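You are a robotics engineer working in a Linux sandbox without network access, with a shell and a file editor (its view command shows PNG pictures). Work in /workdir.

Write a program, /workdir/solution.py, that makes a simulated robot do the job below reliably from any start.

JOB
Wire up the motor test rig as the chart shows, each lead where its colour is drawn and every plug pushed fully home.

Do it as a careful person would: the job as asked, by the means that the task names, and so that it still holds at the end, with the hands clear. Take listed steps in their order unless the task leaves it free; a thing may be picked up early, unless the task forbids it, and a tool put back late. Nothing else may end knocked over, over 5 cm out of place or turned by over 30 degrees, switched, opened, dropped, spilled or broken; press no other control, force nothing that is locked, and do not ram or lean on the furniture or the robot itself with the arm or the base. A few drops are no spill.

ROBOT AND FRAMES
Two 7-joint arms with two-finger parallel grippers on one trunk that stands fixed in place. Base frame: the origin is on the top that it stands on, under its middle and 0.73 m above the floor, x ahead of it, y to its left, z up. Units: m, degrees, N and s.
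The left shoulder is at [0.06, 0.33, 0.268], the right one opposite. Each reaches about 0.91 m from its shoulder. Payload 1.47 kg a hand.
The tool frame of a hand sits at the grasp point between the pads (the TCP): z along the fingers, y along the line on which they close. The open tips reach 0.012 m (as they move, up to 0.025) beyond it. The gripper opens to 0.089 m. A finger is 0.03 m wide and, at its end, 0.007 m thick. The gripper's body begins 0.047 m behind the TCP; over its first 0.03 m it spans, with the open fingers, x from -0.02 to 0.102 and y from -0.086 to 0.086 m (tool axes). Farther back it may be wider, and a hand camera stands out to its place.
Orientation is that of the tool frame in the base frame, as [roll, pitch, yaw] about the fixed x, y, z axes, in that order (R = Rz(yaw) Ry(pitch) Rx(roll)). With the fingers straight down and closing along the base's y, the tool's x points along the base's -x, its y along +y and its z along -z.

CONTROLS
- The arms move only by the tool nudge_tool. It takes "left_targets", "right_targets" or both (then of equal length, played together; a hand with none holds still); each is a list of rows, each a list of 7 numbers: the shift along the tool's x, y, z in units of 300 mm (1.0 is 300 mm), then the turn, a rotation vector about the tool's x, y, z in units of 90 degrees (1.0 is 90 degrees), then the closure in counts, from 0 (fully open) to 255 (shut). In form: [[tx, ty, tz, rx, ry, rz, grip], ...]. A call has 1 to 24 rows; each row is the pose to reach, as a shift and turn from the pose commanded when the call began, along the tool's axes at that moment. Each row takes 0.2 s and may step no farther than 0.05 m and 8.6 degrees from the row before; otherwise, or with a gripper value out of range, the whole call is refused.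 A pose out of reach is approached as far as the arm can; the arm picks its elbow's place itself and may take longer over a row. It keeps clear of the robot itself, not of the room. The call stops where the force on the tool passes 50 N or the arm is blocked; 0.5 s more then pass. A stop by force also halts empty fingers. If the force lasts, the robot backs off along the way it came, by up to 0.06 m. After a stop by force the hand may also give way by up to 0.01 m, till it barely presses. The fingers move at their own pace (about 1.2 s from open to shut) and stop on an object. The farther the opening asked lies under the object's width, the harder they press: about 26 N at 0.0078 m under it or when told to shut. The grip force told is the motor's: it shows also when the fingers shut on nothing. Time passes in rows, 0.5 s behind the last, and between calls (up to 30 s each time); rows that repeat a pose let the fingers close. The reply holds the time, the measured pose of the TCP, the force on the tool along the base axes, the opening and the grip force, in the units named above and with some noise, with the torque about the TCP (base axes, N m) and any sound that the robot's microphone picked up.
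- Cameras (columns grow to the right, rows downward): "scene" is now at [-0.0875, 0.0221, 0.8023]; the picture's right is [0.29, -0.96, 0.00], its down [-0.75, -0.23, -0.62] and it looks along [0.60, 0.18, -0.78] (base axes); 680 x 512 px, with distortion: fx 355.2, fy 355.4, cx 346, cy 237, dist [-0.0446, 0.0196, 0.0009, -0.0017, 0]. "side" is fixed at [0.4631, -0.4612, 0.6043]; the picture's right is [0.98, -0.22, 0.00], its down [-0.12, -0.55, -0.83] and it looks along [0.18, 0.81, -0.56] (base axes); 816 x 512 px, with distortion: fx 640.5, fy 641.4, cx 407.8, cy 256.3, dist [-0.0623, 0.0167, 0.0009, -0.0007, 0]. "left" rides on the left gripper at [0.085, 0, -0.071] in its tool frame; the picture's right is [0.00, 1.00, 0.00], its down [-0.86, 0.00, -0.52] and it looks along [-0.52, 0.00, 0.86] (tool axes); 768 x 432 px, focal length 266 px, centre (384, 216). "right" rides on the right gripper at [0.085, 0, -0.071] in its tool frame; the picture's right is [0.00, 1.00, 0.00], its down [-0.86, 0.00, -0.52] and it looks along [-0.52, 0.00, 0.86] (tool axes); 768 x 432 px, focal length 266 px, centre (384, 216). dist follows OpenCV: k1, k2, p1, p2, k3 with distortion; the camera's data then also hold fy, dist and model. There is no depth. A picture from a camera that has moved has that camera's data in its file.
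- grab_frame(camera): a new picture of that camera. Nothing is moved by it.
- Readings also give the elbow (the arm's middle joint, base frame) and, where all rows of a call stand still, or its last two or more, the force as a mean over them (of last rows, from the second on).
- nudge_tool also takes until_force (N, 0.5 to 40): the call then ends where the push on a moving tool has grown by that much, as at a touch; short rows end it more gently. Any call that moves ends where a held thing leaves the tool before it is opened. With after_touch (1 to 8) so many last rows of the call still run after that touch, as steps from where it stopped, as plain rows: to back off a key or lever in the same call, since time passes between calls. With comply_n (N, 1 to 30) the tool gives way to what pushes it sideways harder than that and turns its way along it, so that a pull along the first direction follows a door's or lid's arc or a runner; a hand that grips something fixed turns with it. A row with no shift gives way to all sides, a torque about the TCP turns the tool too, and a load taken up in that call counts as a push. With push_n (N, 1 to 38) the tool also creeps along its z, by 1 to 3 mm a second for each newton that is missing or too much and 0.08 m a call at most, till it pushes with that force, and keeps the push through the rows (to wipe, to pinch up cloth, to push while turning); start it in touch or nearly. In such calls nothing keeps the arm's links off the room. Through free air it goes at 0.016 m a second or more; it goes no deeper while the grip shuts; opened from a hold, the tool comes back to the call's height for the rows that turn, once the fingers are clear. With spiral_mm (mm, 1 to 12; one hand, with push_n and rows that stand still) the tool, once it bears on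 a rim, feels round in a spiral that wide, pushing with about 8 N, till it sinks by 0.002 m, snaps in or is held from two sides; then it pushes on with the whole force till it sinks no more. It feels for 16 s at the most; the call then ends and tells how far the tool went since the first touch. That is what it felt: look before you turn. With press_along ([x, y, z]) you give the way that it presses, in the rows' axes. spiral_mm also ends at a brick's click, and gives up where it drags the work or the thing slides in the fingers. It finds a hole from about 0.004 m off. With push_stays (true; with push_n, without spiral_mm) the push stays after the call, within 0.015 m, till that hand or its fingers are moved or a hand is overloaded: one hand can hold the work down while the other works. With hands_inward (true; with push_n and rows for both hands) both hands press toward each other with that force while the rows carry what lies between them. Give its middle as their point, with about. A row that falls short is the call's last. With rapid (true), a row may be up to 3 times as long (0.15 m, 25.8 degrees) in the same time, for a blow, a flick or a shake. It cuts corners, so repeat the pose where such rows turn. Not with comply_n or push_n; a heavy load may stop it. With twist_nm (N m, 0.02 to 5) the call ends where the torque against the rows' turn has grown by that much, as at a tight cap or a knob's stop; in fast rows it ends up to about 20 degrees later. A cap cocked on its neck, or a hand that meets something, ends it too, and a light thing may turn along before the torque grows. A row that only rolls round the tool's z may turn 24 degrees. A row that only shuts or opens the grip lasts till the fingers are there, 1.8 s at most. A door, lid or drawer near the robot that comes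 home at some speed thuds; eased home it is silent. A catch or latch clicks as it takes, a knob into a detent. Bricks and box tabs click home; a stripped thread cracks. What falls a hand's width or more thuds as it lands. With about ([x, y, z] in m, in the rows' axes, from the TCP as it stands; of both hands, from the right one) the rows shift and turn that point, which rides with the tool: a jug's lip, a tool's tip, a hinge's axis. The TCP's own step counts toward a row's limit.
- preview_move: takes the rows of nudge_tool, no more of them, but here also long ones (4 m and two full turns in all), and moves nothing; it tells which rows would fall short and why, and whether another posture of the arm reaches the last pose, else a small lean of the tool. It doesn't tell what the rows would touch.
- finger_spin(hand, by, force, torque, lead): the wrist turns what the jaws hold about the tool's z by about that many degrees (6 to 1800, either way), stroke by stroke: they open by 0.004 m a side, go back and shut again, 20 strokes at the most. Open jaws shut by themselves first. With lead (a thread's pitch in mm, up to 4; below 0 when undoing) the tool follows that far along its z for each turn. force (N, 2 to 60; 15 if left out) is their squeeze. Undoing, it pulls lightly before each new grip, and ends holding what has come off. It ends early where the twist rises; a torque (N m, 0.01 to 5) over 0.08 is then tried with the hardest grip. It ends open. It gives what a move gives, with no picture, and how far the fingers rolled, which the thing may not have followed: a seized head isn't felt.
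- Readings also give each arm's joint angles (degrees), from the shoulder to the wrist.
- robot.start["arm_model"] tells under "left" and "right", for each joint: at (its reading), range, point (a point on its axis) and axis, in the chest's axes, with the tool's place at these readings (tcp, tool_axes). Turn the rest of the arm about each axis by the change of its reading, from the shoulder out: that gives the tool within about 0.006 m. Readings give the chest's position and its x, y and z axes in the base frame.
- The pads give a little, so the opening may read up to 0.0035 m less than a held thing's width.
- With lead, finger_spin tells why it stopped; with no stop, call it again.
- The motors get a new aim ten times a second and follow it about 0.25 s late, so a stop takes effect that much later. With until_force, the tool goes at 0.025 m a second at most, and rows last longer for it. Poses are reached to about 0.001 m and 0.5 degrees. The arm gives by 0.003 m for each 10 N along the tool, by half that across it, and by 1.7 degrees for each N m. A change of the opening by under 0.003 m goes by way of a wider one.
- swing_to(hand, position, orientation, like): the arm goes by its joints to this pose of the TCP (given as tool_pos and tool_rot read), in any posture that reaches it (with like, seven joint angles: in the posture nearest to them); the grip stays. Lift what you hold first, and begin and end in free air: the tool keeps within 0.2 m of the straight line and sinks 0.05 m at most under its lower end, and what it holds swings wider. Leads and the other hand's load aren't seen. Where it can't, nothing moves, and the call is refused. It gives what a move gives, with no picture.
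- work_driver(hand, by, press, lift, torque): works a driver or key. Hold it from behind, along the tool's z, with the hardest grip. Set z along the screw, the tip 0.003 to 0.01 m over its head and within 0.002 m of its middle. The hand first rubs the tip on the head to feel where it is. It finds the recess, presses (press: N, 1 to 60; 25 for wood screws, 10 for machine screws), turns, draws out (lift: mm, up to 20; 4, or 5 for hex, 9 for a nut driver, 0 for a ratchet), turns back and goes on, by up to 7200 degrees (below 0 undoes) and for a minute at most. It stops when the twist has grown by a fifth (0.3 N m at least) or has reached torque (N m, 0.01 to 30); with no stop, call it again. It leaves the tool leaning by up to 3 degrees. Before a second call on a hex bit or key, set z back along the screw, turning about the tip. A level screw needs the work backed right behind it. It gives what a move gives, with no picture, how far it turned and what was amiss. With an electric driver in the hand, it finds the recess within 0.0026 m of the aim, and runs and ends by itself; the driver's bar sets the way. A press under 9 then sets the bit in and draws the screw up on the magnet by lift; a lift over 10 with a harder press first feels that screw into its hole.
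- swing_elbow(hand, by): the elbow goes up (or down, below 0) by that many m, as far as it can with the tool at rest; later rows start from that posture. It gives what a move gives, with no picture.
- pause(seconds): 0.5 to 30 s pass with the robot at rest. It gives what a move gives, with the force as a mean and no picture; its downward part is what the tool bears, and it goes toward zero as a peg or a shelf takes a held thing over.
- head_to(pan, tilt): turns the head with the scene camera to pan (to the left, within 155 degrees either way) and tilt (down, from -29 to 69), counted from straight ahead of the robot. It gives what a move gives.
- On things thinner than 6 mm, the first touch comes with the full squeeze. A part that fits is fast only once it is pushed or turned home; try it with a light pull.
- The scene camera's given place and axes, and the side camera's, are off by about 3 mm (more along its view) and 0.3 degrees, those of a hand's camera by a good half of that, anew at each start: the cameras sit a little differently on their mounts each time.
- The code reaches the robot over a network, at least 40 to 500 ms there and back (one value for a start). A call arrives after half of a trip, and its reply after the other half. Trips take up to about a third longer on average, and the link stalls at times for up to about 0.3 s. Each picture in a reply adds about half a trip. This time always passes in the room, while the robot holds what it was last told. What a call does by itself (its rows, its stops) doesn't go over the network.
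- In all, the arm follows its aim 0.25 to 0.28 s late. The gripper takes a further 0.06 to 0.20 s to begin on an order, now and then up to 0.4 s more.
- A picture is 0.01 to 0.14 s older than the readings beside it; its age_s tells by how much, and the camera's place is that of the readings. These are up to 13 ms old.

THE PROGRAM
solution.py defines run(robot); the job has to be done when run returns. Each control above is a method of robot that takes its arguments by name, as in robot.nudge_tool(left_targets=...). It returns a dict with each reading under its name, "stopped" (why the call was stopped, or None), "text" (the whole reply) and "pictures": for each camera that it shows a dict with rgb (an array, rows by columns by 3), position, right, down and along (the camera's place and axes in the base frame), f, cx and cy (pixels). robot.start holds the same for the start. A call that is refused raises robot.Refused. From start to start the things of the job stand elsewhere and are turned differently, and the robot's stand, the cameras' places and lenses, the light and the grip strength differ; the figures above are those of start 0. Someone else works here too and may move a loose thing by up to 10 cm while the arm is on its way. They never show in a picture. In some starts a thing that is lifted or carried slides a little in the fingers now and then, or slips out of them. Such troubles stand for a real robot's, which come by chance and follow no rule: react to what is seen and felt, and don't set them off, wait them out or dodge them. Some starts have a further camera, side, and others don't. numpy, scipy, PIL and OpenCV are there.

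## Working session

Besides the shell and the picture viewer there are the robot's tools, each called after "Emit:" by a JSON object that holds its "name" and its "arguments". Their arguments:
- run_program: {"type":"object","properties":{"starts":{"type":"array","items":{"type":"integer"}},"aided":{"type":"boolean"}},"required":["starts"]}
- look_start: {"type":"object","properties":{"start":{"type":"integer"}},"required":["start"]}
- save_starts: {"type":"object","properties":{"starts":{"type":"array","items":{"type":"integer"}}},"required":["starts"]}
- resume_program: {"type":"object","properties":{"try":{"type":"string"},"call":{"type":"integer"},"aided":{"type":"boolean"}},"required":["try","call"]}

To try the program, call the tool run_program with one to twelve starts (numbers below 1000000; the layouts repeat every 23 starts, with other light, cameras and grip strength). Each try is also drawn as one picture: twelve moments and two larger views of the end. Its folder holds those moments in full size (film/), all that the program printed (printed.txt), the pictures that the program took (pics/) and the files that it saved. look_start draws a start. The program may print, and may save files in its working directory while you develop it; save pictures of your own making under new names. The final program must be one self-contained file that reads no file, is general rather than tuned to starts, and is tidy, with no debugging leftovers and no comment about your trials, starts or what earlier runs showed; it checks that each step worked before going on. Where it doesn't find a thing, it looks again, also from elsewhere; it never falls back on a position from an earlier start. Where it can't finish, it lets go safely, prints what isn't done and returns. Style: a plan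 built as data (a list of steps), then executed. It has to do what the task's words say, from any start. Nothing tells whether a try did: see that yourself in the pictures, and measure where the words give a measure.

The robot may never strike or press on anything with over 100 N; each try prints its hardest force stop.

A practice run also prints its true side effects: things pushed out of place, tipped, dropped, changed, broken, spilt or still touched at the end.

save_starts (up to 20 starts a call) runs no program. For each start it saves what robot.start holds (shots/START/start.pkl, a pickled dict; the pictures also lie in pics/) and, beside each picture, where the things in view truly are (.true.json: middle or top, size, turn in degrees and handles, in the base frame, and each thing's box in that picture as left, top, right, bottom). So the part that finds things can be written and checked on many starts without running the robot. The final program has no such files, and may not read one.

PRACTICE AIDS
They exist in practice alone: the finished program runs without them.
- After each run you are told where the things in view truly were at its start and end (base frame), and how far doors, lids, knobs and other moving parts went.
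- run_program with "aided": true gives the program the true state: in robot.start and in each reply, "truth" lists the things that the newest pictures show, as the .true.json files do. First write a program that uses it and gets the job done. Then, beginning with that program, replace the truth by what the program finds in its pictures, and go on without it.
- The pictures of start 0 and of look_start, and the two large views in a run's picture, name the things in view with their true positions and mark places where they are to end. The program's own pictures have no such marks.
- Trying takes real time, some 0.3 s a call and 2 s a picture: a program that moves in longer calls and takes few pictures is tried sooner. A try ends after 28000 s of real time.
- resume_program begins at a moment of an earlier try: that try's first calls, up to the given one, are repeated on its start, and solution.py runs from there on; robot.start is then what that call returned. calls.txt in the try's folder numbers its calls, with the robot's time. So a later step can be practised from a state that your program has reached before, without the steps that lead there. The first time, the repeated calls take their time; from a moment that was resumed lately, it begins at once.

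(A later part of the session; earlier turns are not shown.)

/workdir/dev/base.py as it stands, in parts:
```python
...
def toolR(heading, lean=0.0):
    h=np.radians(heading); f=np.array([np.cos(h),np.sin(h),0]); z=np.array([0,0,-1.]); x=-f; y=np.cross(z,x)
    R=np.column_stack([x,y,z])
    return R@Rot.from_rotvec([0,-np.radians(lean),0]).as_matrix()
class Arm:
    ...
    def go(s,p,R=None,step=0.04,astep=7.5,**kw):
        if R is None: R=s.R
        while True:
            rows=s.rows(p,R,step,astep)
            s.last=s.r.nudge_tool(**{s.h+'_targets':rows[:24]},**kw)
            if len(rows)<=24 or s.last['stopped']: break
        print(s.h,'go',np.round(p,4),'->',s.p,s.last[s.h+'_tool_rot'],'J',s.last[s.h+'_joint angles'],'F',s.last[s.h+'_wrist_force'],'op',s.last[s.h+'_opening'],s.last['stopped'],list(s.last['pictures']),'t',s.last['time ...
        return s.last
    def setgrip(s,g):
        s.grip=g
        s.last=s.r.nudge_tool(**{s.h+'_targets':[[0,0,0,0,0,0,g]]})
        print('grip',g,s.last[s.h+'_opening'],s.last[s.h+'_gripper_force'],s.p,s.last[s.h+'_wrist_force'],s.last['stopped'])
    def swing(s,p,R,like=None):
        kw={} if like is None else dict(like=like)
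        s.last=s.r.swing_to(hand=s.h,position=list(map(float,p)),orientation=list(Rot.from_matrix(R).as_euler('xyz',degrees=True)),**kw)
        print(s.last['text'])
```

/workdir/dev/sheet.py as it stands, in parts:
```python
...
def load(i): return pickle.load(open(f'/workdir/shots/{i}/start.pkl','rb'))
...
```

View /workdir/view/a.jpg

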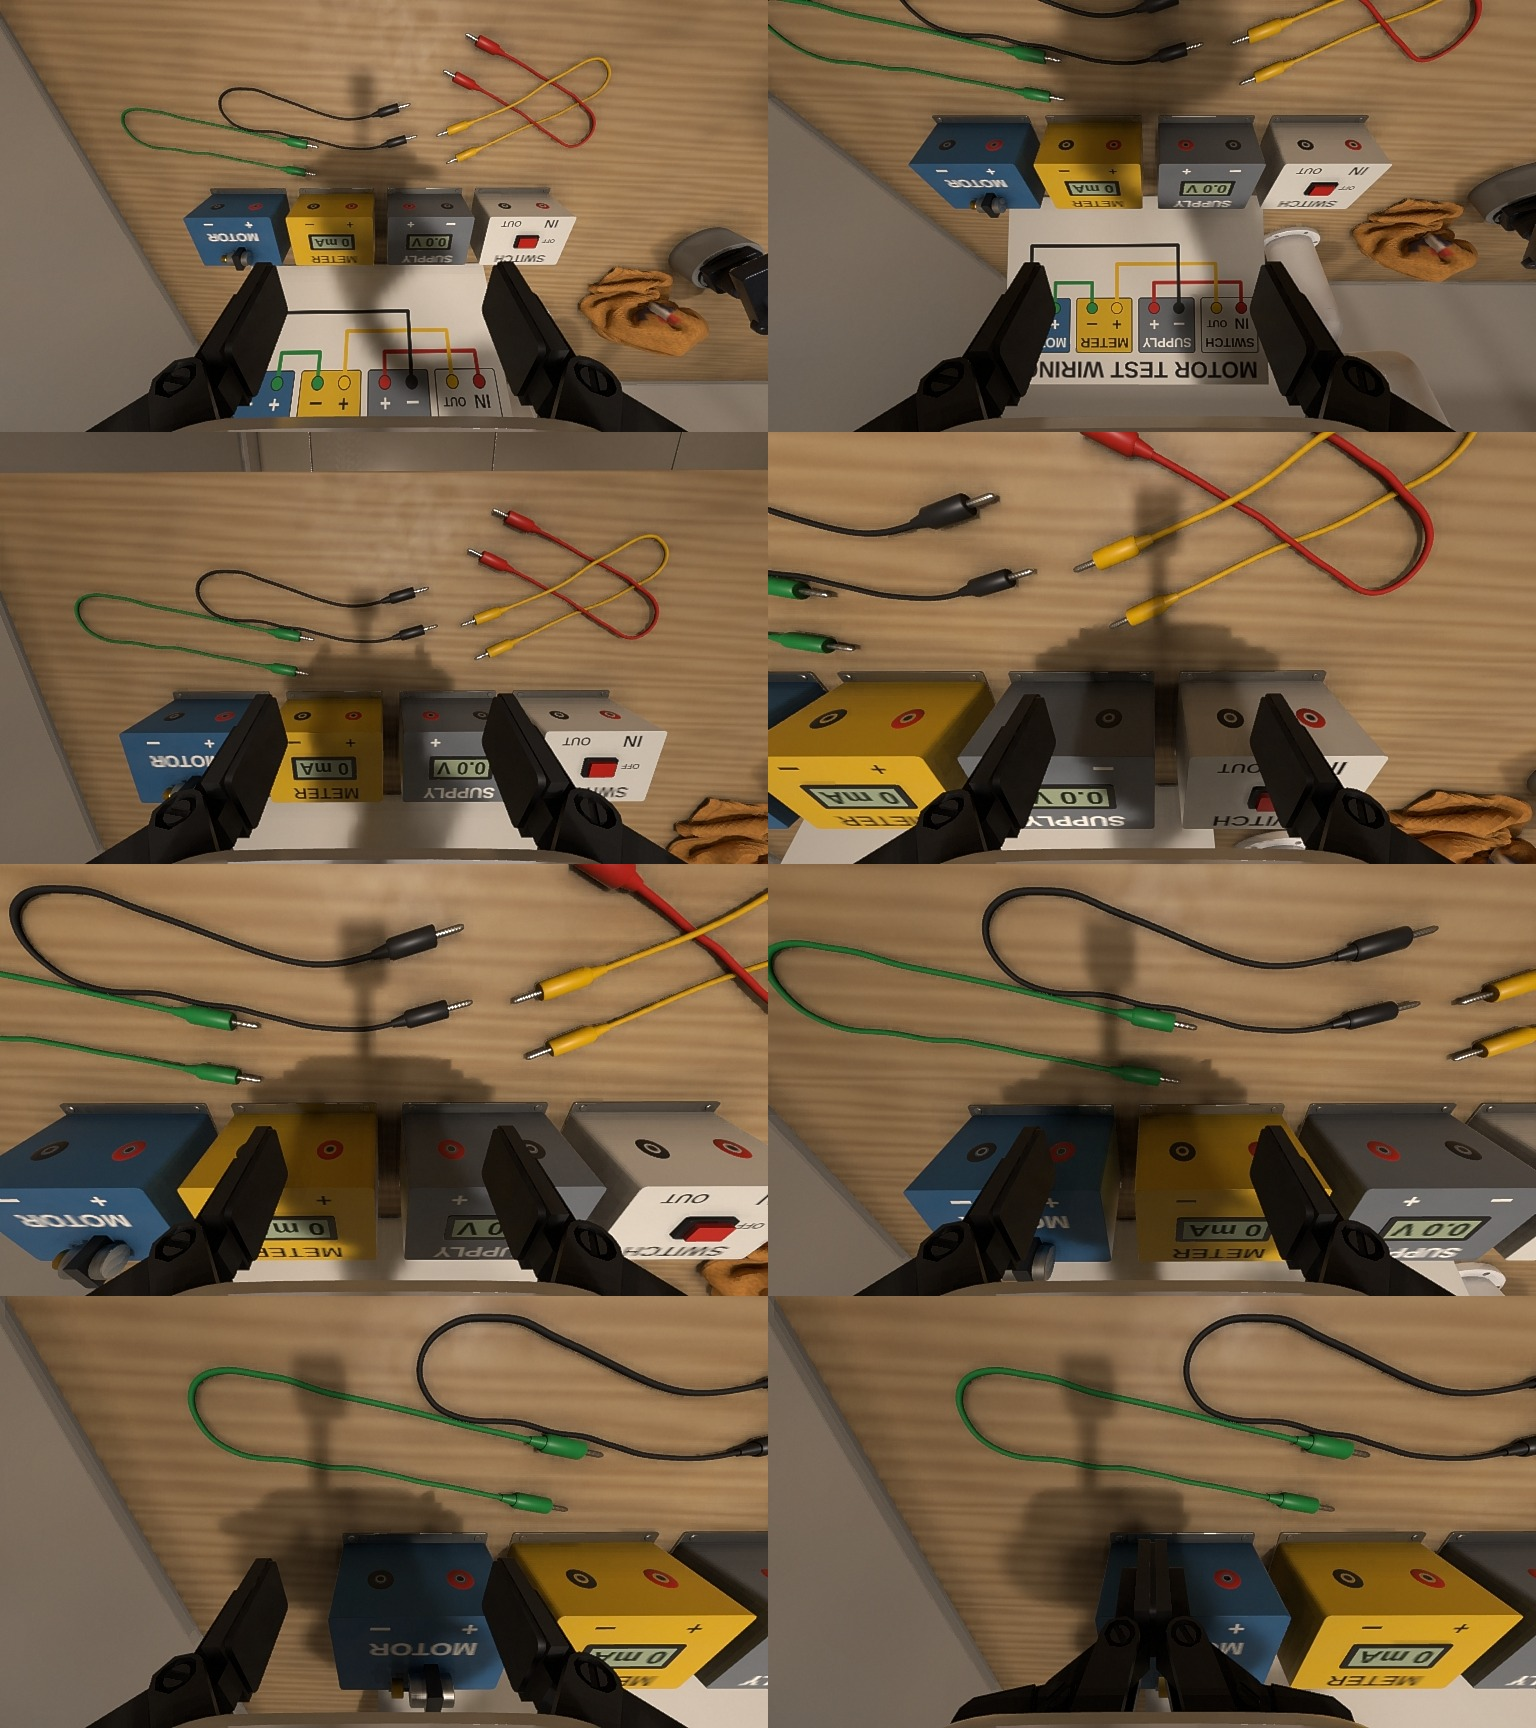

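```bash
cd /workdir; cat > dev/cam.py <<'E'
import json,cv2,numpy as np
def loadpic(f):
    d=json.load(open(f[:-4]+'.json'))
    for k in ('position','right','down','along','dist'):
        if k in d: d[k]=np.array(d[k])
    d['rgb']=cv2.imread(f)[:,:,::-1].copy()
    return d
def ray(c,u,v):
    d=c['along']+c['right']*(u-c['cx'])/c['f']+c['down']*(v-c['cy'])/c['f']; return d/np.linalg.norm(d)
def proj(c,P):
    d=np.asarray(P)-c['position']; z=d@c['along']
    return np.stack([c['cx']+c['f']*(d@c['right'])/z,c['cy']+c['f']*(d@c['down'])/z],-1)
def tri(obs):
    A=np.zeros((3,3));b=np.zeros(3)
    for c,u,v in obs:
        d=ray(c,u,v); M=np.eye(3)-np.outer(d,d); A+=M; b+=M@c['position']
    P=np.linalg.solve(A,b)
    return P,[np.round(proj(c,P)-[u,v],1).tolist() for c,u,v in obs]
def onz(c,u,v,z):
    d=ray(c,u,v); return c['position']+d*(z-c['position'][2])/d[2]
E
python3 - <<'E'
import sys; sys.path.insert(0,'dev')
from cam import *
P={k:loadpic(f'runs/004_start0/pics/{k:03d}_left.png') for k in (6,11,13,16,18,20,22,31)}
# coordinates read from sheet
def s(k,x,y):
    i=[6,11,13,16,18,20,22,31].index(k); return (P[k],x-768*(i%2),y-432*(i//2))
pts={'swIN':[s(6,533,205),s(11,1353,145),s(13,610,714),s(16,1310,717),s(18,732,1148)],
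'swOUT':[s(6,493,205),s(11,1305,145),s(13,559,715),s(16,1230,717),s(18,652,1148)],
'su-':[s(6,448,205),s(11,1232,145),s(16,1108,717),s(20,1464,1149)],
'su+':[s(6,409,206),s(11,1186,145),s(13,431,715),s(18,451,1149),s(20,1383,1149)],
'me+':[s(6,352,206),s(11,1113,145),s(13,353,715),s(16,908,718),s(18,330,1149),s(22,660,1578)],
'me-':[s(6,313,206),s(11,1066,145),s(13,302,715),s(16,828,718),s(20,1182,1150),s(22,580,1578)],
'mo+':[s(6,255,206),s(11,994,145),s(13,225,716),s(18,128,1150),s(20,1061,1150),s(22,459,1579)],
'mo-':[s(6,217,206),s(11,947,145),s(13,174,716),s(18,49,1150),s(20,981,1150),s(22,380,1579)],
'swTopFront':[s(6,576,217),s(11,1392,164),s(13,667,732),s(16,1388,757)],
'moTopFront':[s(6,184,218),s(11,909,164),s(13,120,733),s(20,904,1191),s(22,329,1618)],
'meTopFrontL':[s(6,287,218),s(11,1033,164),s(18,178,1190),s(22,534,1616)],
'meTopFrontR':[s(6,375,218),s(11,1142,164),s(13,383,733),s(18,376,1189),s(22,757,1615)],
'meTopBackR':[s(6,376,263),s(11,1142,208),s(13,383,801),s(18,376,1259),s(22,682,1686)],
}
for k,o in pts.items():
    p,r=tri(o); a=np.array([1,1,0])/2**.5; n=np.array([1,-1,0])/2**.5
    print(k,np.round(p,4),'u %.4f n %.4f'%(p@a,p@n),r)
im=P[18]['rgb'][:,:,::-1]
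a=cv2.resize(im[40:140,360:560],None,fx=5,fy=5,interpolation=cv2.INTER_CUBIC)
b=cv2.resize(im[235:335,560:760],None,fx=5,fy=5,interpolation=cv2.INTER_CUBIC)
cv2.imwrite('view/a.jpg',np.vstack([a,b]))
E
```

```text
swIN [0.3323 0.1608 0.0481] u 0.3487 n 0.1212 [[6.0, -0.4], [-2.7, -0.6], [-3.2, -0.7], [-6.6, 0.9], [3.5, 1.1]]
swOUT [0.368  0.1983 0.0468] u 0.4004 n 0.1200 [[8.3, -0.0], [-2.7, -0.6], [-3.5, -1.2], [-8.3, 0.8], [-0.1, 1.1]]
su- [0.4178 0.2537 0.0418] u 0.4748 n 0.1160 [[-1.1, 0.7], [1.4, -1.1], [-0.0, -0.6], [0.7, 1.0]]
su+ [0.4547 0.2922 0.041 ] u 0.5282 n 0.1149 [[0.2, 0.1], [0.1, -1.0], [-0.6, 0.5], [0.2, -0.7], [0.6, 1.4]]
me+ [0.5125 0.3506 0.0409] u 0.6103 n 0.1145 [[-0.6, 0.4], [0.9, -0.9], [-0.2, 0.9], [0.2, -1.0], [-0.4, -0.1], [0.9, 0.3]]
me- [0.5509 0.389  0.0408] u 0.6646 n 0.1145 [[0.1, 0.3], [0.2, -1.1], [-0.5, 0.9], [0.2, -1.2], [-0.2, 0.9], [0.7, 0.2]]
mo+ [0.6087 0.4474 0.0406] u 0.7468 n 0.1140 [[0.2, 0.5], [0.4, -1.1], [-1.1, 0.3], [0.2, -0.8], [-0.2, 1.4], [0.4, -0.4]]
mo- [0.6468 0.4855 0.0406] u 0.8006 n 0.1141 [[0.1, 0.5], [0.3, -1.3], [-1.0, 0.4], [-0.5, -0.8], [0.4, 1.5], [0.2, -0.4]]
swTopFront [0.3018 0.1379 0.0727] u 0.3109 n 0.1159 [[-0.2, 0.1], [0.2, 0.2], [-0.3, -0.2], [0.4, -0.2]]
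moTopFront [0.6665 0.5068 0.0704] u 0.8297 n 0.1129 [[-0.7, 0.2], [0.3, -0.9], [-1.0, 1.0], [0.5, -0.0], [1.0, -0.7]]
meTopFrontL [0.5689 0.4222 0.0616] u 0.7009 n 0.1037 [[-2.7, 2.5], [0.3, -0.2], [3.8, -4.4], [3.7, -1.4]]
meTopFrontR [0.4879 0.3289 0.0696] u 0.5776 n 0.1125 [[-1.1, 0.1], [0.0, -0.4], [0.7, 0.5], [1.2, -1.6], [1.1, 1.3]]
meTopBackR [0.4334 0.3845 0.0715] u 0.5784 n 0.0346 [[-1.8, 0.7], [1.2, -0.9], [0.0, -0.7], [1.4, -0.5], [1.1, 1.8]]
```

View /workdir/view/a.jpg

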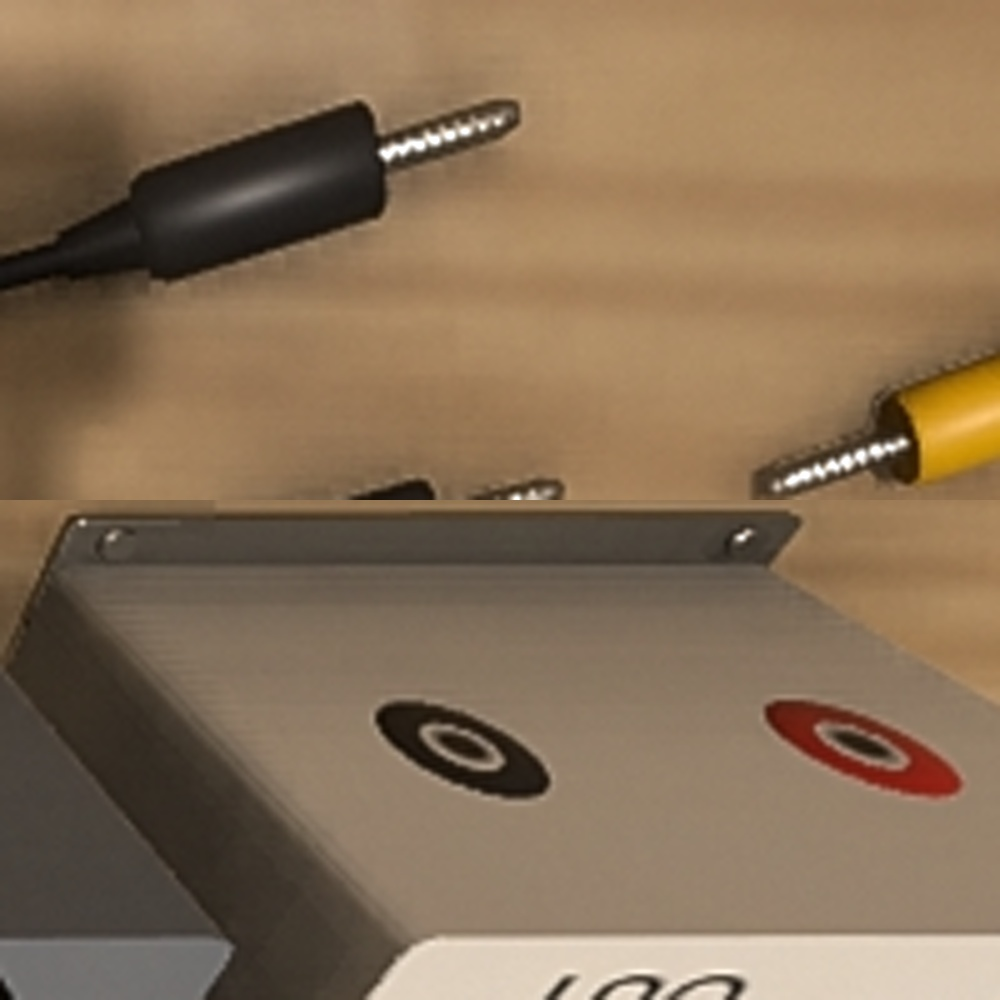

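```bash
cd /workdir; python3 - <<'E'
import sys; sys.path.insert(0,'dev')
from cam import *
P={k:loadpic(f'runs/004_start0/pics/{k:03d}_left.png') for k in (6,11,13,16,18,20,22,31)}
def ortho(c,x0,y0,w,h,res,z):
    xs,ys=np.meshgrid(x0+(np.arange(w)+.5)*res,y0+(np.arange(h)[::-1]+.5)*res)
    uv=proj(c,np.stack([xs,ys,xs*0+z],-1)).astype(np.float32)
    return cv2.remap(c['rgb'][:,:,::-1],uv[...,0]-.5,uv[...,1]-.5,cv2.INTER_CUBIC)
ims=[]
for k,x0,y0 in ((18,.49,.19),(16,.41,.15),(20,.56,.31)):
    im=ortho(P[k],x0,y0,500,500,.0002,.0055)
    for j in range(0,500,50): cv2.line(im,(j,0),(j,6),(255,255,255)); cv2.line(im,(0,j),(6,j),(255,255,255))
    ims.append(im)
cv2.imwrite('view/a.jpg',np.hstack(ims))
E
```

```text
(no output)
```

View /workdir/view/a.jpg

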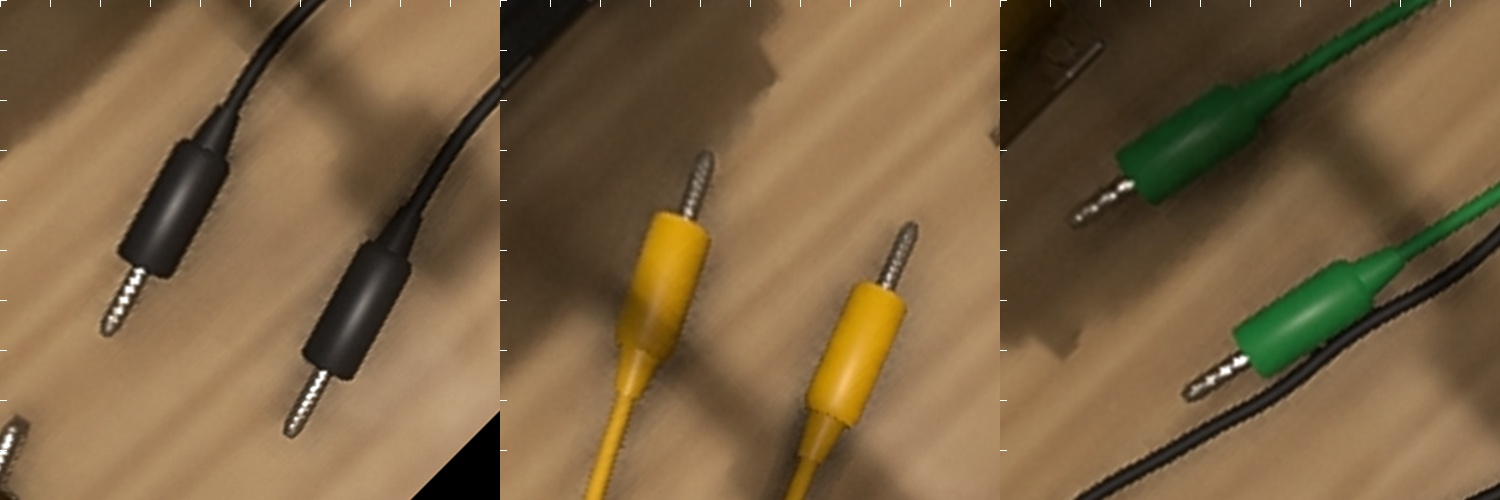

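```bash
cd /workdir; cat dev/base.py > solution.py; cat >> solution.py <<'E'
def run(robot):
    L=Arm(robot,'left'); Rr=Arm(robot,'right')
    def shot(c='left'):
        r=robot.grab_frame(camera=c)
    Rr.go([0.40,-0.25,0.36])
    L.go(L.p+[0,0,0.40-L.p[2]])
    L.swing([0.55,0.25,0.36],toolR(135),like=[10,0,0,90,0,90,-35])
    for g in (180,222):
        L.grip=g
        L.go([0.62,0.25,0.05]); L.setgrip(g)
        L.go([0.62,0.25,0.01],step=0.002,until_force=3); 
        L.go([0.62,0.25,0.05])
    h=243; f=np.array([np.cos(np.radians(h)),np.sin(np.radians(h)),0])
    front=np.array([0.556,0.2162,0])
    L.grip=180
    p=front-0.017*f
    L.go(p+[0,0,0.08],toolR(h)); shot()
    L.go(p+[0,0,0.04],toolR(h)); shot()
    L.go(p+[0,0,0.027],toolR(h)); L.go(p+[0,0,0.027],toolR(h)); shot()
    L.setgrip(255); shot()
    L.go(p+[0,0,0.07]); shot()
    L.go([0.55,0.22,0.10],toolR(135)); shot()
    Rr.swing([0.40,0.05,0.25],toolR(225,-65))
    Rr.go([0.455,0.155,0.10]); shot('right'); shot('side')
E
```

```text
(no output)
```

Emit:
{"name": "run_program", "arguments": {"starts": [0]}}

```text
start 0: the program ran to its end; ended at 42 s after 28 calls; force stops 0; side effects: rig black plug a is still touched; picture: runs/005_start0/film.png
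truly, at the start (base frame, m): red test lead middle [0.423, 0.081, 0.005]; red test plug middle [0.536, 0.098, 0.006], turned 176.0 degrees; red test plug middle [0.525, 0.139, 0.006], turned -154.0 degrees; yellow test lead middle [0.427, 0.08, 0.004]; yellow test plug middle [0.483, 0.181, 0.006], turned 73.0 degrees; yellow test plug middle [0.444, 0.195, 0.006], turned -176.0 degrees; green test lead middle [0.719, 0.436, 0.002]; green test plug middle [0.619, 0.345, 0.006], turned 50.0 degrees; green test plug middle [0.596, 0.38, 0.006], turned 33.0 degrees; black test lead middle [0.638, 0.324, 0.002]; black test plug middle [0.561, 0.225, 0.006], turned 84.0 degrees; black test plug middle [0.524, 0.245, 0.006], turned 44.0 degrees; wiring chart middle [0.337, 0.504, 0.133], turned 46.0 degrees
truly, at the end (base frame, m): red test lead middle [0.423, 0.081, 0.005]; red test plug middle [0.536, 0.098, 0.006], turned 176.0 degrees; red test plug middle [0.525, 0.139, 0.006], turned -154.0 degrees; yellow test lead middle [0.427, 0.08, 0.004]; yellow test plug middle [0.483, 0.181, 0.006], turned 73.0 degrees; yellow test plug middle [0.444, 0.195, 0.006], turned -176.0 degrees; green test lead middle [0.719, 0.436, 0.002]; green test plug middle [0.619, 0.345, 0.006], turned 50.0 degrees; green test plug middle [0.596, 0.38, 0.006], turned 33.0 degrees; black test lead middle [0.641, 0.187, 0.015]; black test plug middle [0.545, 0.227, 0.078], turned -27.0 degrees; black test plug middle [0.52, 0.249, 0.006], turned -70.0 degrees; wiring chart middle [0.337, 0.504, 0.133], turned 46.0 degrees
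0.9, 1.2, 1.0] None
left go [0.62 0.25 0.01] -> [0.6199 0.2506 0.0256] [-179.9, 1.3, 161.3] J [8.8, 33.4, -0.9, 106.7, 1.4, 38.7, 168.3] F [-0.4, 0.8, 0.1] op 0.0114 stopped in row 15 (left hand): the force on the tool changed by as much as was asked; the commanded pose now lies on the row's line, as far along as the tool got [] t 20.9
left go [0.62 0.25 0.05] -> [0.6191 0.2507 0.05  ] [-179.9, 1.3, 161.3] J [9.0, 30.5, -1.2, 106.7, 1.4, 41.5, 168.2] F [-0.3, -0.2, 0.0] op 0.0119 None [] t 21.7
left go [0.5637 0.2313 0.08  ] -> [0.5649 0.2303 0.0798] [179.8, 0.0, 62.8] J [-5.9, 20.8, 17.9, 117.4, -9.2, 42.9, 80.4] F [0.0, 0.6, -0.3] op 0.0259 None [] t 25.3
left go [0.5637 0.2313 0.04  ] -> [0.5621 0.2316 0.0379] [-179.7, 0.0, 63.4] J [-4.5, 25.5, 16.0, 118.4, -11.3, 37.8, 82.4] F [-0.4, 0.2, 1.1] op 0.0259 None [] t 26.5
left go [0.5637 0.2313 0.027 ] -> [0.5639 0.2318 0.0281] [179.9, 0.3, 62.9] J [-4.6, 27.0, 15.8, 118.3, -11.5, 36.2, 81.8] F [-1.1, -0.5, 0.2] op 0.0259 None [] t 27.5
left go [0.5637 0.2313 0.027 ] -> [0.5644 0.2319 0.0277] [179.9, -0.2, 62.9] J [-4.1, 26.9, 15.4, 118.4, -12.1, 35.9, 82.4] F [-0.5, -0.2, -0.5] op 0.0259 None [] t 28.4
grip 255 0.0109 25.4 [0.5645 0.2313 0.0278] [-0.1, -0.2, -1.0] None
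left go [0.5637 0.2313 0.07  ] -> [0.563  0.2302 0.0706] [179.9, -0.1, 62.9] J [-4.9, 21.6, 16.9, 118.0, -9.3, 41.6, 80.7] F [-1.3, 0.1, 0.2] op 0.0109 None [] t 31.2
left go [0.55 0.22 0.1 ] -> [0.5502 0.2215 0.0998] [179.9, 0.1, -44.9] J [-22.2, 19.5, 36.5, 119.1, -15.9, 46.3, -21.1] F [0.0, 0.7, -0.1] op 0.0109 None [] t 35.0
time: 40.0
left_tool_pos: [0.5503, 0.2212, 0.1]
left_tool_rot: [-180.0, 0.1, -44.8]
left_wrist_force: [1.1, -0.3, 0.0]
left_wrist_torque: [-0.01, -0.01, 0.01]
left_opening: 0.0109
left_gripper_force: 26.0
left_joint angles: [-22.1, 19.5, 36.4, 119.0, -15.9, 46.3, -21.0]
left_elbow: [0.1971, 0.3522, 0.5282]
right_tool_pos: [0.3999, 0.0498, 0.2506]
right_tool_rot: [179.8, -64.9, 45.2]
right_wrist_force: [-0.5, -0.4, 1.2]
right_wrist_torque: [-0.02, 0.01, -0.02]
right_opening: 0.0887
right_gripper_force: 0.1
right_joint angles: [63.1, -2.6, -9.9, 157.2, 11.8, -40.0, -6.1]
right_elbow: [0.0831, -0.2995, 0.5629]
chest position: [-0.0, 0.0002, 0.2681]
chest axes: [[1.0, 0.0, 0.0], [0.0, 1.0, 0.0], [0.0, 0.0, 1.0]]
head pan, tilt: [17.0, 51.3]
stops so far: 1
right go [0.455 0.155 0.1  ] -> [0.4553 0.1557 0.1008] [179.8, -65.0, 45.2] J [61.2, 40.6, -6.9, 128.5, 9.9, -53.2, 2.7] F [-0.6, -0.3, 0.1] op 0.0887 None [] t 41.6
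```

```bash
cd /workdir; grep -E "^(left go|grip|right go)" runs/005_start0/printed.txt | head -12 | cut -c1-260; ls runs/005_start0/pics/*.png; cat > dev/mont.py <<'E'
import sys,cv2,numpy as np
def mont(ims,cols,out,q=90):
    h=max(i.shape[0] for i in ims); w=max(i.shape[1] for i in ims)
    ims=[cv2.copyMakeBorder(i,0,h-i.shape[0],0,w-i.shape[1],0) for i in ims]
    while len(ims)%cols: ims.append(ims[0]*0)
    cv2.imwrite(out,np.vstack([np.hstack(ims[i:i+cols]) for i in range(0,len(ims),cols)]),[1,q])
if __name__=='__main__':
    mont([cv2.imread(f) for f in sys.argv[2:]],int(sys.argv[1]),'/workdir/view/a.jpg')
E
python3 dev/mont.py 2 $(ls runs/005_start0/pics/*.png | grep -v 000_)
```

```text
right go [ 0.4  -0.25  0.36] -> [ 0.3973 -0.2503  0.3597] [-180.0, 0.0, -180.0] J [17.3, -25.1, -3.0, 119.5, -1.3, 85.6, -165.4] F [-0.6, 0.2, 0.0] op 0.0887 None [] t 2.8
left go [0.3747 0.349  0.4   ] -> [0.3743 0.35   0.3979] [180.0, 0.2, -180.0] J [-53.3, -37.7, 31.1, 115.7, 18.6, 97.3, 154.7] F [-0.6, 0.0, 0.0] op 0.0887 None [] t 3.8
left go [0.62 0.25 0.05] -> [0.6214 0.252  0.0511] [-179.9, 1.3, 161.3] J [-4.0, 31.4, 13.0, 106.1, -9.5, 42.4, 175.3] F [0.6, 0.9, -0.3] op 0.0259 None [] t 9.1
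grip 180 0.0259 0.1 [0.6213 0.252  0.0499] [0.1, 0.0, 0.5] None
left go [0.62 0.25 0.01] -> [0.6208 0.251  0.0256] [-179.9, 1.3, 161.3] J [8.3, 33.5, -0.4, 106.5, 0.9, 38.8, 168.5] F [0.0, -0.3, 0.7] op 0.0255 stopped in row 15 (left hand): the force on the tool changed by as much as was asked; the commanded pose now lies 
left go [0.62 0.25 0.05] -> [0.6196 0.2498 0.0505] [-179.9, 1.4, 161.3] J [8.6, 30.5, -0.7, 106.6, 1.0, 41.6, 168.6] F [0.8, -0.1, 0.8] op 0.0263 None [] t 15.3
left go [0.62 0.25 0.05] -> [0.6206 0.25   0.0492] [-179.9, 1.3, 161.3] J [8.6, 30.8, -0.7, 106.4, 1.1, 41.6, 168.5] F [0.2, -0.4, 0.8] op 0.0122 None [] t 16.5
grip 222 0.0122 0.1 [0.6207 0.2499 0.0493] [0.9, 1.2, 1.0] None
left go [0.62 0.25 0.01] -> [0.6199 0.2506 0.0256] [-179.9, 1.3, 161.3] J [8.8, 33.4, -0.9, 106.7, 1.4, 38.7, 168.3] F [-0.4, 0.8, 0.1] op 0.0114 stopped in row 15 (left hand): the force on the tool changed by as much as was asked; the commanded pose now lies 
left go [0.62 0.25 0.05] -> [0.6191 0.2507 0.05  ] [-179.9, 1.3, 161.3] J [9.0, 30.5, -1.2, 106.7, 1.4, 41.5, 168.2] F [-0.3, -0.2, 0.0] op 0.0119 None [] t 21.7
left go [0.5637 0.2313 0.08  ] -> [0.5649 0.2303 0.0798] [179.8, 0.0, 62.8] J [-5.9, 20.8, 17.9, 117.4, -9.2, 42.9, 80.4] F [0.0, 0.6, -0.3] op 0.0259 None [] t 25.3
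left go [0.5637 0.2313 0.04  ] -> [0.5621 0.2316 0.0379] [-179.7, 0.0, 63.4] J [-4.5, 25.5, 16.0, 118.4, -11.3, 37.8, 82.4] F [-0.4, 0.2, 1.1] op 0.0259 None [] t 26.5
runs/005_start0/pics/000_left.png
runs/005_start0/pics/000_right.png
runs/005_start0/pics/000_scene.png
runs/005_start0/pics/000_side.png
runs/005_start0/pics/017_left.png
runs/005_start0/pics/019_left.png
runs/005_start0/pics/023_left.png
runs/005_start0/pics/025_left.png
runs/005_start0/pics/027_left.png
runs/005_start0/pics/030_left.png
runs/005_start0/pics/034_right.png
runs/005_start0/pics/035_side.png
```

View /workdir/view/a.jpg

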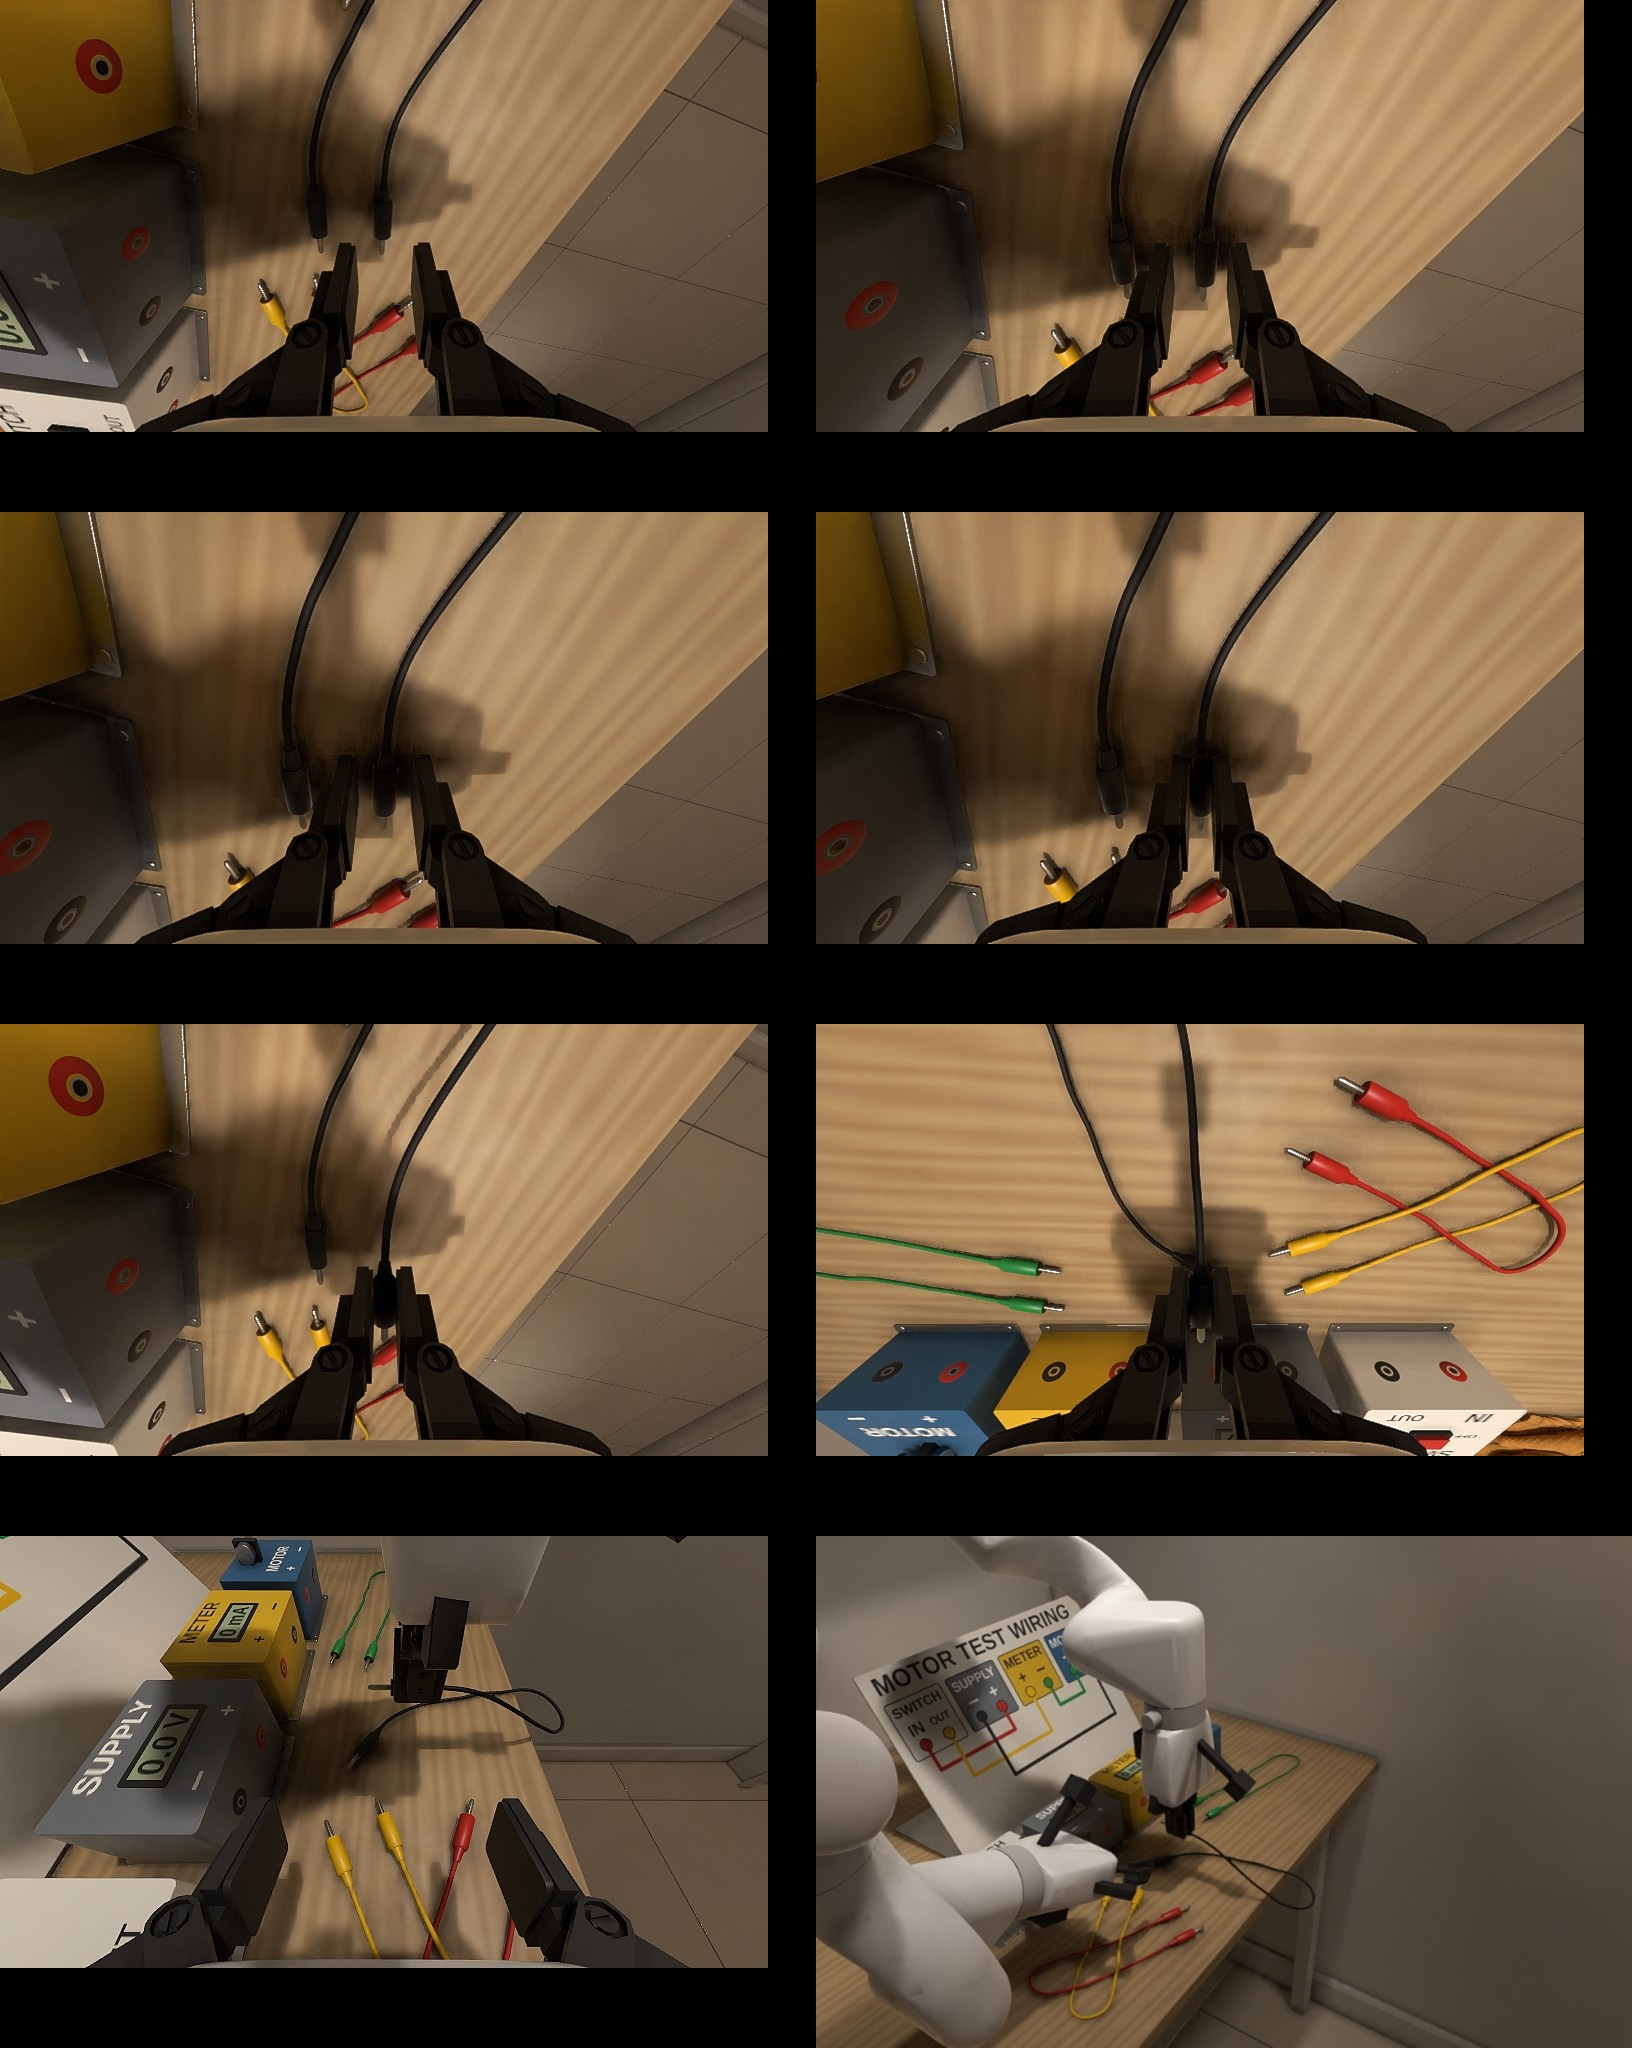

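```bash
cd /workdir; sed -n 3,26p runs/005_start0/printed.txt | cut -c1-400; python3 - <<'E'
import cv2,numpy as np
a=cv2.imread('runs/005_start0/pics/030_left.png')[220:370,334:434]
b=cv2.imread('runs/005_start0/pics/027_left.png')[220:370,334:434]
c=cv2.imread('runs/005_start0/pics/034_right.png')[70:220,350:480]
g=lambda i:cv2.resize((255*(i/255.)**.55).astype(np.uint8),None,fx=4,fy=4,interpolation=cv2.INTER_CUBIC)
cv2.imwrite('view/a.jpg',np.hstack([g(a),g(b),g(c)]))
E
```

```text
time: 5.4
left_tool_pos: [0.3841, 0.3453, 0.4057]
left_tool_rot: [-179.7, 1.2, 161.1]
left_wrist_force: [0.0, 0.5, -0.1]
left_wrist_torque: [-0.01, -0.02, 0.04]
left_opening: 0.0887
left_gripper_force: 0.1
left_joint angles: [-48.3, -34.5, 29.0, 113.7, 17.0, 96.3, 139.5]
left_elbow: [-0.0059, 0.2181, 0.5345]
right_tool_pos: [0.3973, -0.2504, 0.3596]
right_tool_rot: [-180.0, 0.0, -180.0]
right_wrist_force: [-0.1, 0.2, -0.5]
right_wrist_torque: [0.01, 0.01, 0.0]
right_opening: 0.0887
right_gripper_force: 0.1
right_joint angles: [17.3, -25.2, -3.0, 119.5, -1.3, 85.6, -165.4]
right_elbow: [-0.013, -0.3537, 0.5543]
the left forearm leant on something, up to 22 N
chest position: [-0.0, 0.0002, 0.2681]
chest axes: [[1.0, 0.0, -0.0001], [0.0, 1.0, 0.0002], [0.0001, -0.0002, 1.0]]
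head pan, tilt: [17.0, 51.3]
stops so far: 1
stopped (left hand): the arm was blocked (forearm on something outside); the commanded pose is now the measured one
left go [0.62 0.25 0.05] -> [0.6214 0.252  0.0511] [-179.9, 1.3, 161.3] J [-4.0, 31.4, 13.0, 106.1, -9.5, 42.4, 175.3] F [0.6, 0.9, -0.3] op 0.0259 None [] t 9.1
```

View /workdir/view/a.jpg

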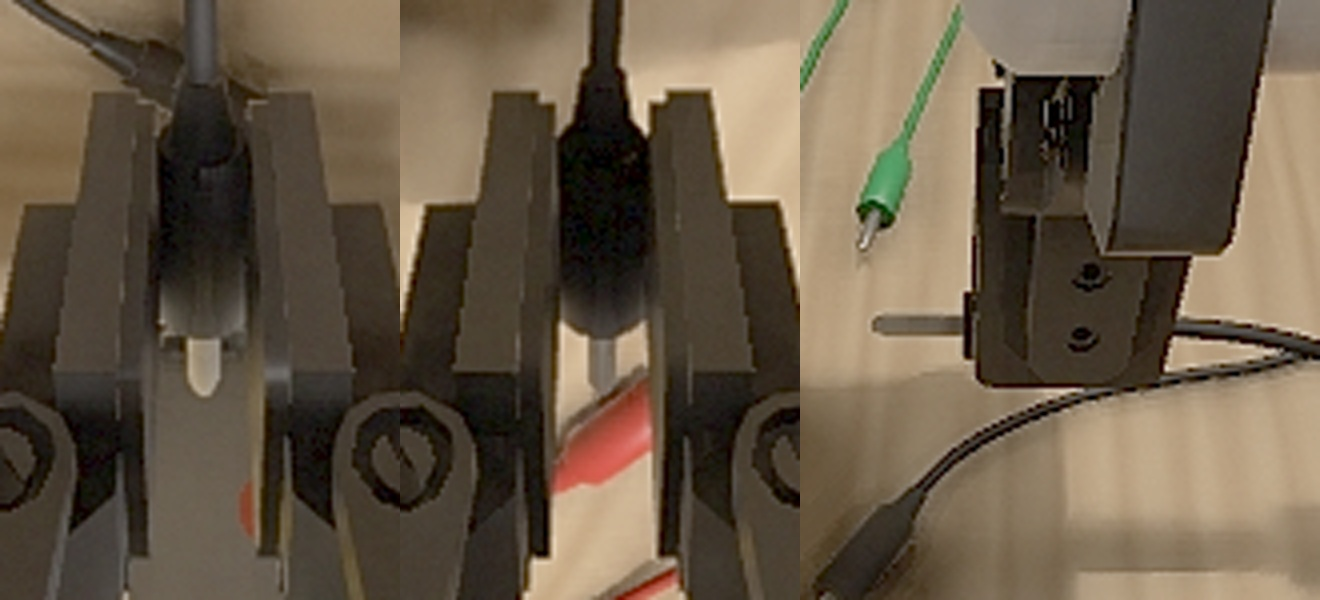

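```bash
cd /workdir; cat dev/base.py > solution.py; cat >> solution.py <<'E'
def run(robot):
    L=Arm(robot,'left'); Rr=Arm(robot,'right')
    def shot(c='left'):
        r=robot.grab_frame(camera=c)
    for pan,tilt in ((45,10),(85,10)):
        robot.head_to(pan=pan,tilt=tilt); shot('scene')
    Rr.swing([0.50,-0.05,0.45],toolR(120,65)); shot('right')
    Rr.swing([0.62,0.05,0.60],toolR(140,60)); shot('right')
E
```

```text
(no output)
```

Emit:
{"name": "run_program", "arguments": {"starts": [0]}}

```text
start 0: the program crashed; ended at 9 s after 7 calls; force stops 0; side effects: none; picture: runs/006_start0/film.png
truly, at the start (base frame, m): red test lead middle [0.423, 0.081, 0.005]; red test plug middle [0.536, 0.098, 0.006], turned 176.0 degrees; red test plug middle [0.525, 0.139, 0.006], turned -154.0 degrees; yellow test lead middle [0.427, 0.08, 0.004]; yellow test plug middle [0.483, 0.181, 0.006], turned 73.0 degrees; yellow test plug middle [0.444, 0.195, 0.006], turned -176.0 degrees; green test lead middle [0.719, 0.436, 0.002]; green test plug middle [0.619, 0.345, 0.006], turned 50.0 degrees; green test plug middle [0.596, 0.38, 0.006], turned 33.0 degrees; black test lead middle [0.638, 0.324, 0.002]; black test plug middle [0.561, 0.225, 0.006], turned 84.0 degrees; black test plug middle [0.524, 0.245, 0.006], turned 44.0 degrees; wiring chart middle [0.337, 0.504, 0.133], turned 46.0 degrees
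truly, at the end (base frame, m): red test lead middle [0.423, 0.081, 0.005]; red test plug middle [0.536, 0.098, 0.006], turned 176.0 degrees; red test plug middle [0.525, 0.139, 0.006], turned -154.0 degrees; yellow test lead middle [0.427, 0.08, 0.004]; yellow test plug middle [0.483, 0.181, 0.006], turned 73.0 degrees; yellow test plug middle [0.444, 0.195, 0.006], turned -176.0 degrees; green test lead middle [0.719, 0.436, 0.002]; green test plug middle [0.619, 0.345, 0.006], turned 50.0 degrees; green test plug middle [0.596, 0.38, 0.006], turned 33.0 degrees; black test lead middle [0.638, 0.324, 0.002]; black test plug middle [0.561, 0.225, 0.006], turned 84.0 degrees; black test plug middle [0.524, 0.245, 0.006], turned 44.0 degrees; wiring chart middle [0.337, 0.504, 0.133], turned 46.0 degrees
time: 8.6
left_tool_pos: [0.3747, 0.349, 0.3212]
left_tool_rot: [-180.0, 0.0, -180.0]
left_wrist_force: [0.1, -0.1, -0.4]
left_wrist_torque: [-0.02, -0.01, -0.03]
left_opening: 0.0887
left_gripper_force: 0.1
left_joint angles: [-52.1, -41.3, 33.9, 129.8, 21.7, 86.5, 153.4]
left_elbow: [-0.0158, 0.1822, 0.5172]
right_tool_pos: [0.5, -0.0503, 0.4502]
right_tool_rot: [-179.6, 65.1, -59.9]
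right_wrist_force: [-0.1, -0.1, 0.2]
right_wrist_torque: [0.0, 0.01, -0.01]
right_opening: 0.0887
right_gripper_force: 0.0
right_joint angles: [4.6, 17.4, 2.7, 78.7, 60.7, 107.4, 74.2]
right_elbow: [0.1979, -0.316, 0.5334]
chest position: [-0.0, 0.0002, 0.2681]
chest axes: [[1.0, 0.0, 0.0], [0.0, 1.0, 0.0], [0.0, 0.0, 1.0]]
head pan, tilt: [84.9, 10.0]
Traceback (most recent call last):
  File "solution.py", line 41, in run
    Rr.swing([0.62,0.05,0.60],toolR(140,60)); shot('right')
    ~~~~~~~~^^^^^^^^^^^^^^^^^^^^^^^^^^^^^^^^
  File "solution.py", line 32, in swing
    s.last=s.r.swing_to(hand=s.h,position=list(map(float,p)),orientation=list(Rot.from_matrix(R).as_euler('xyz',degrees=True)),**kw)
           ~~~~~~~~~~~~^^^^^^^^^^^^^^^^^^^^^^^^^^^^^^^^^^^^^^^^^^^^^^^^^^^^^^^^^^^^^^^^^^^^^^^^^^^^^^^^^^^^^^^^^^^^^^^^^^^^^^^^^^^^^
Refused: it found no way there; nothing moved
```

```bash
cd /workdir; d=$(ls -d runs/*_start0 | tail -1); echo $d; ls $d/pics/*.png | grep -v 000_; python3 dev/mont.py 2 $(ls $d/pics/*.png | grep -v 000_)
```

```text
runs/006_start0
runs/006_start0/pics/002_scene.png
runs/006_start0/pics/004_scene.png
runs/006_start0/pics/007_right.png
```

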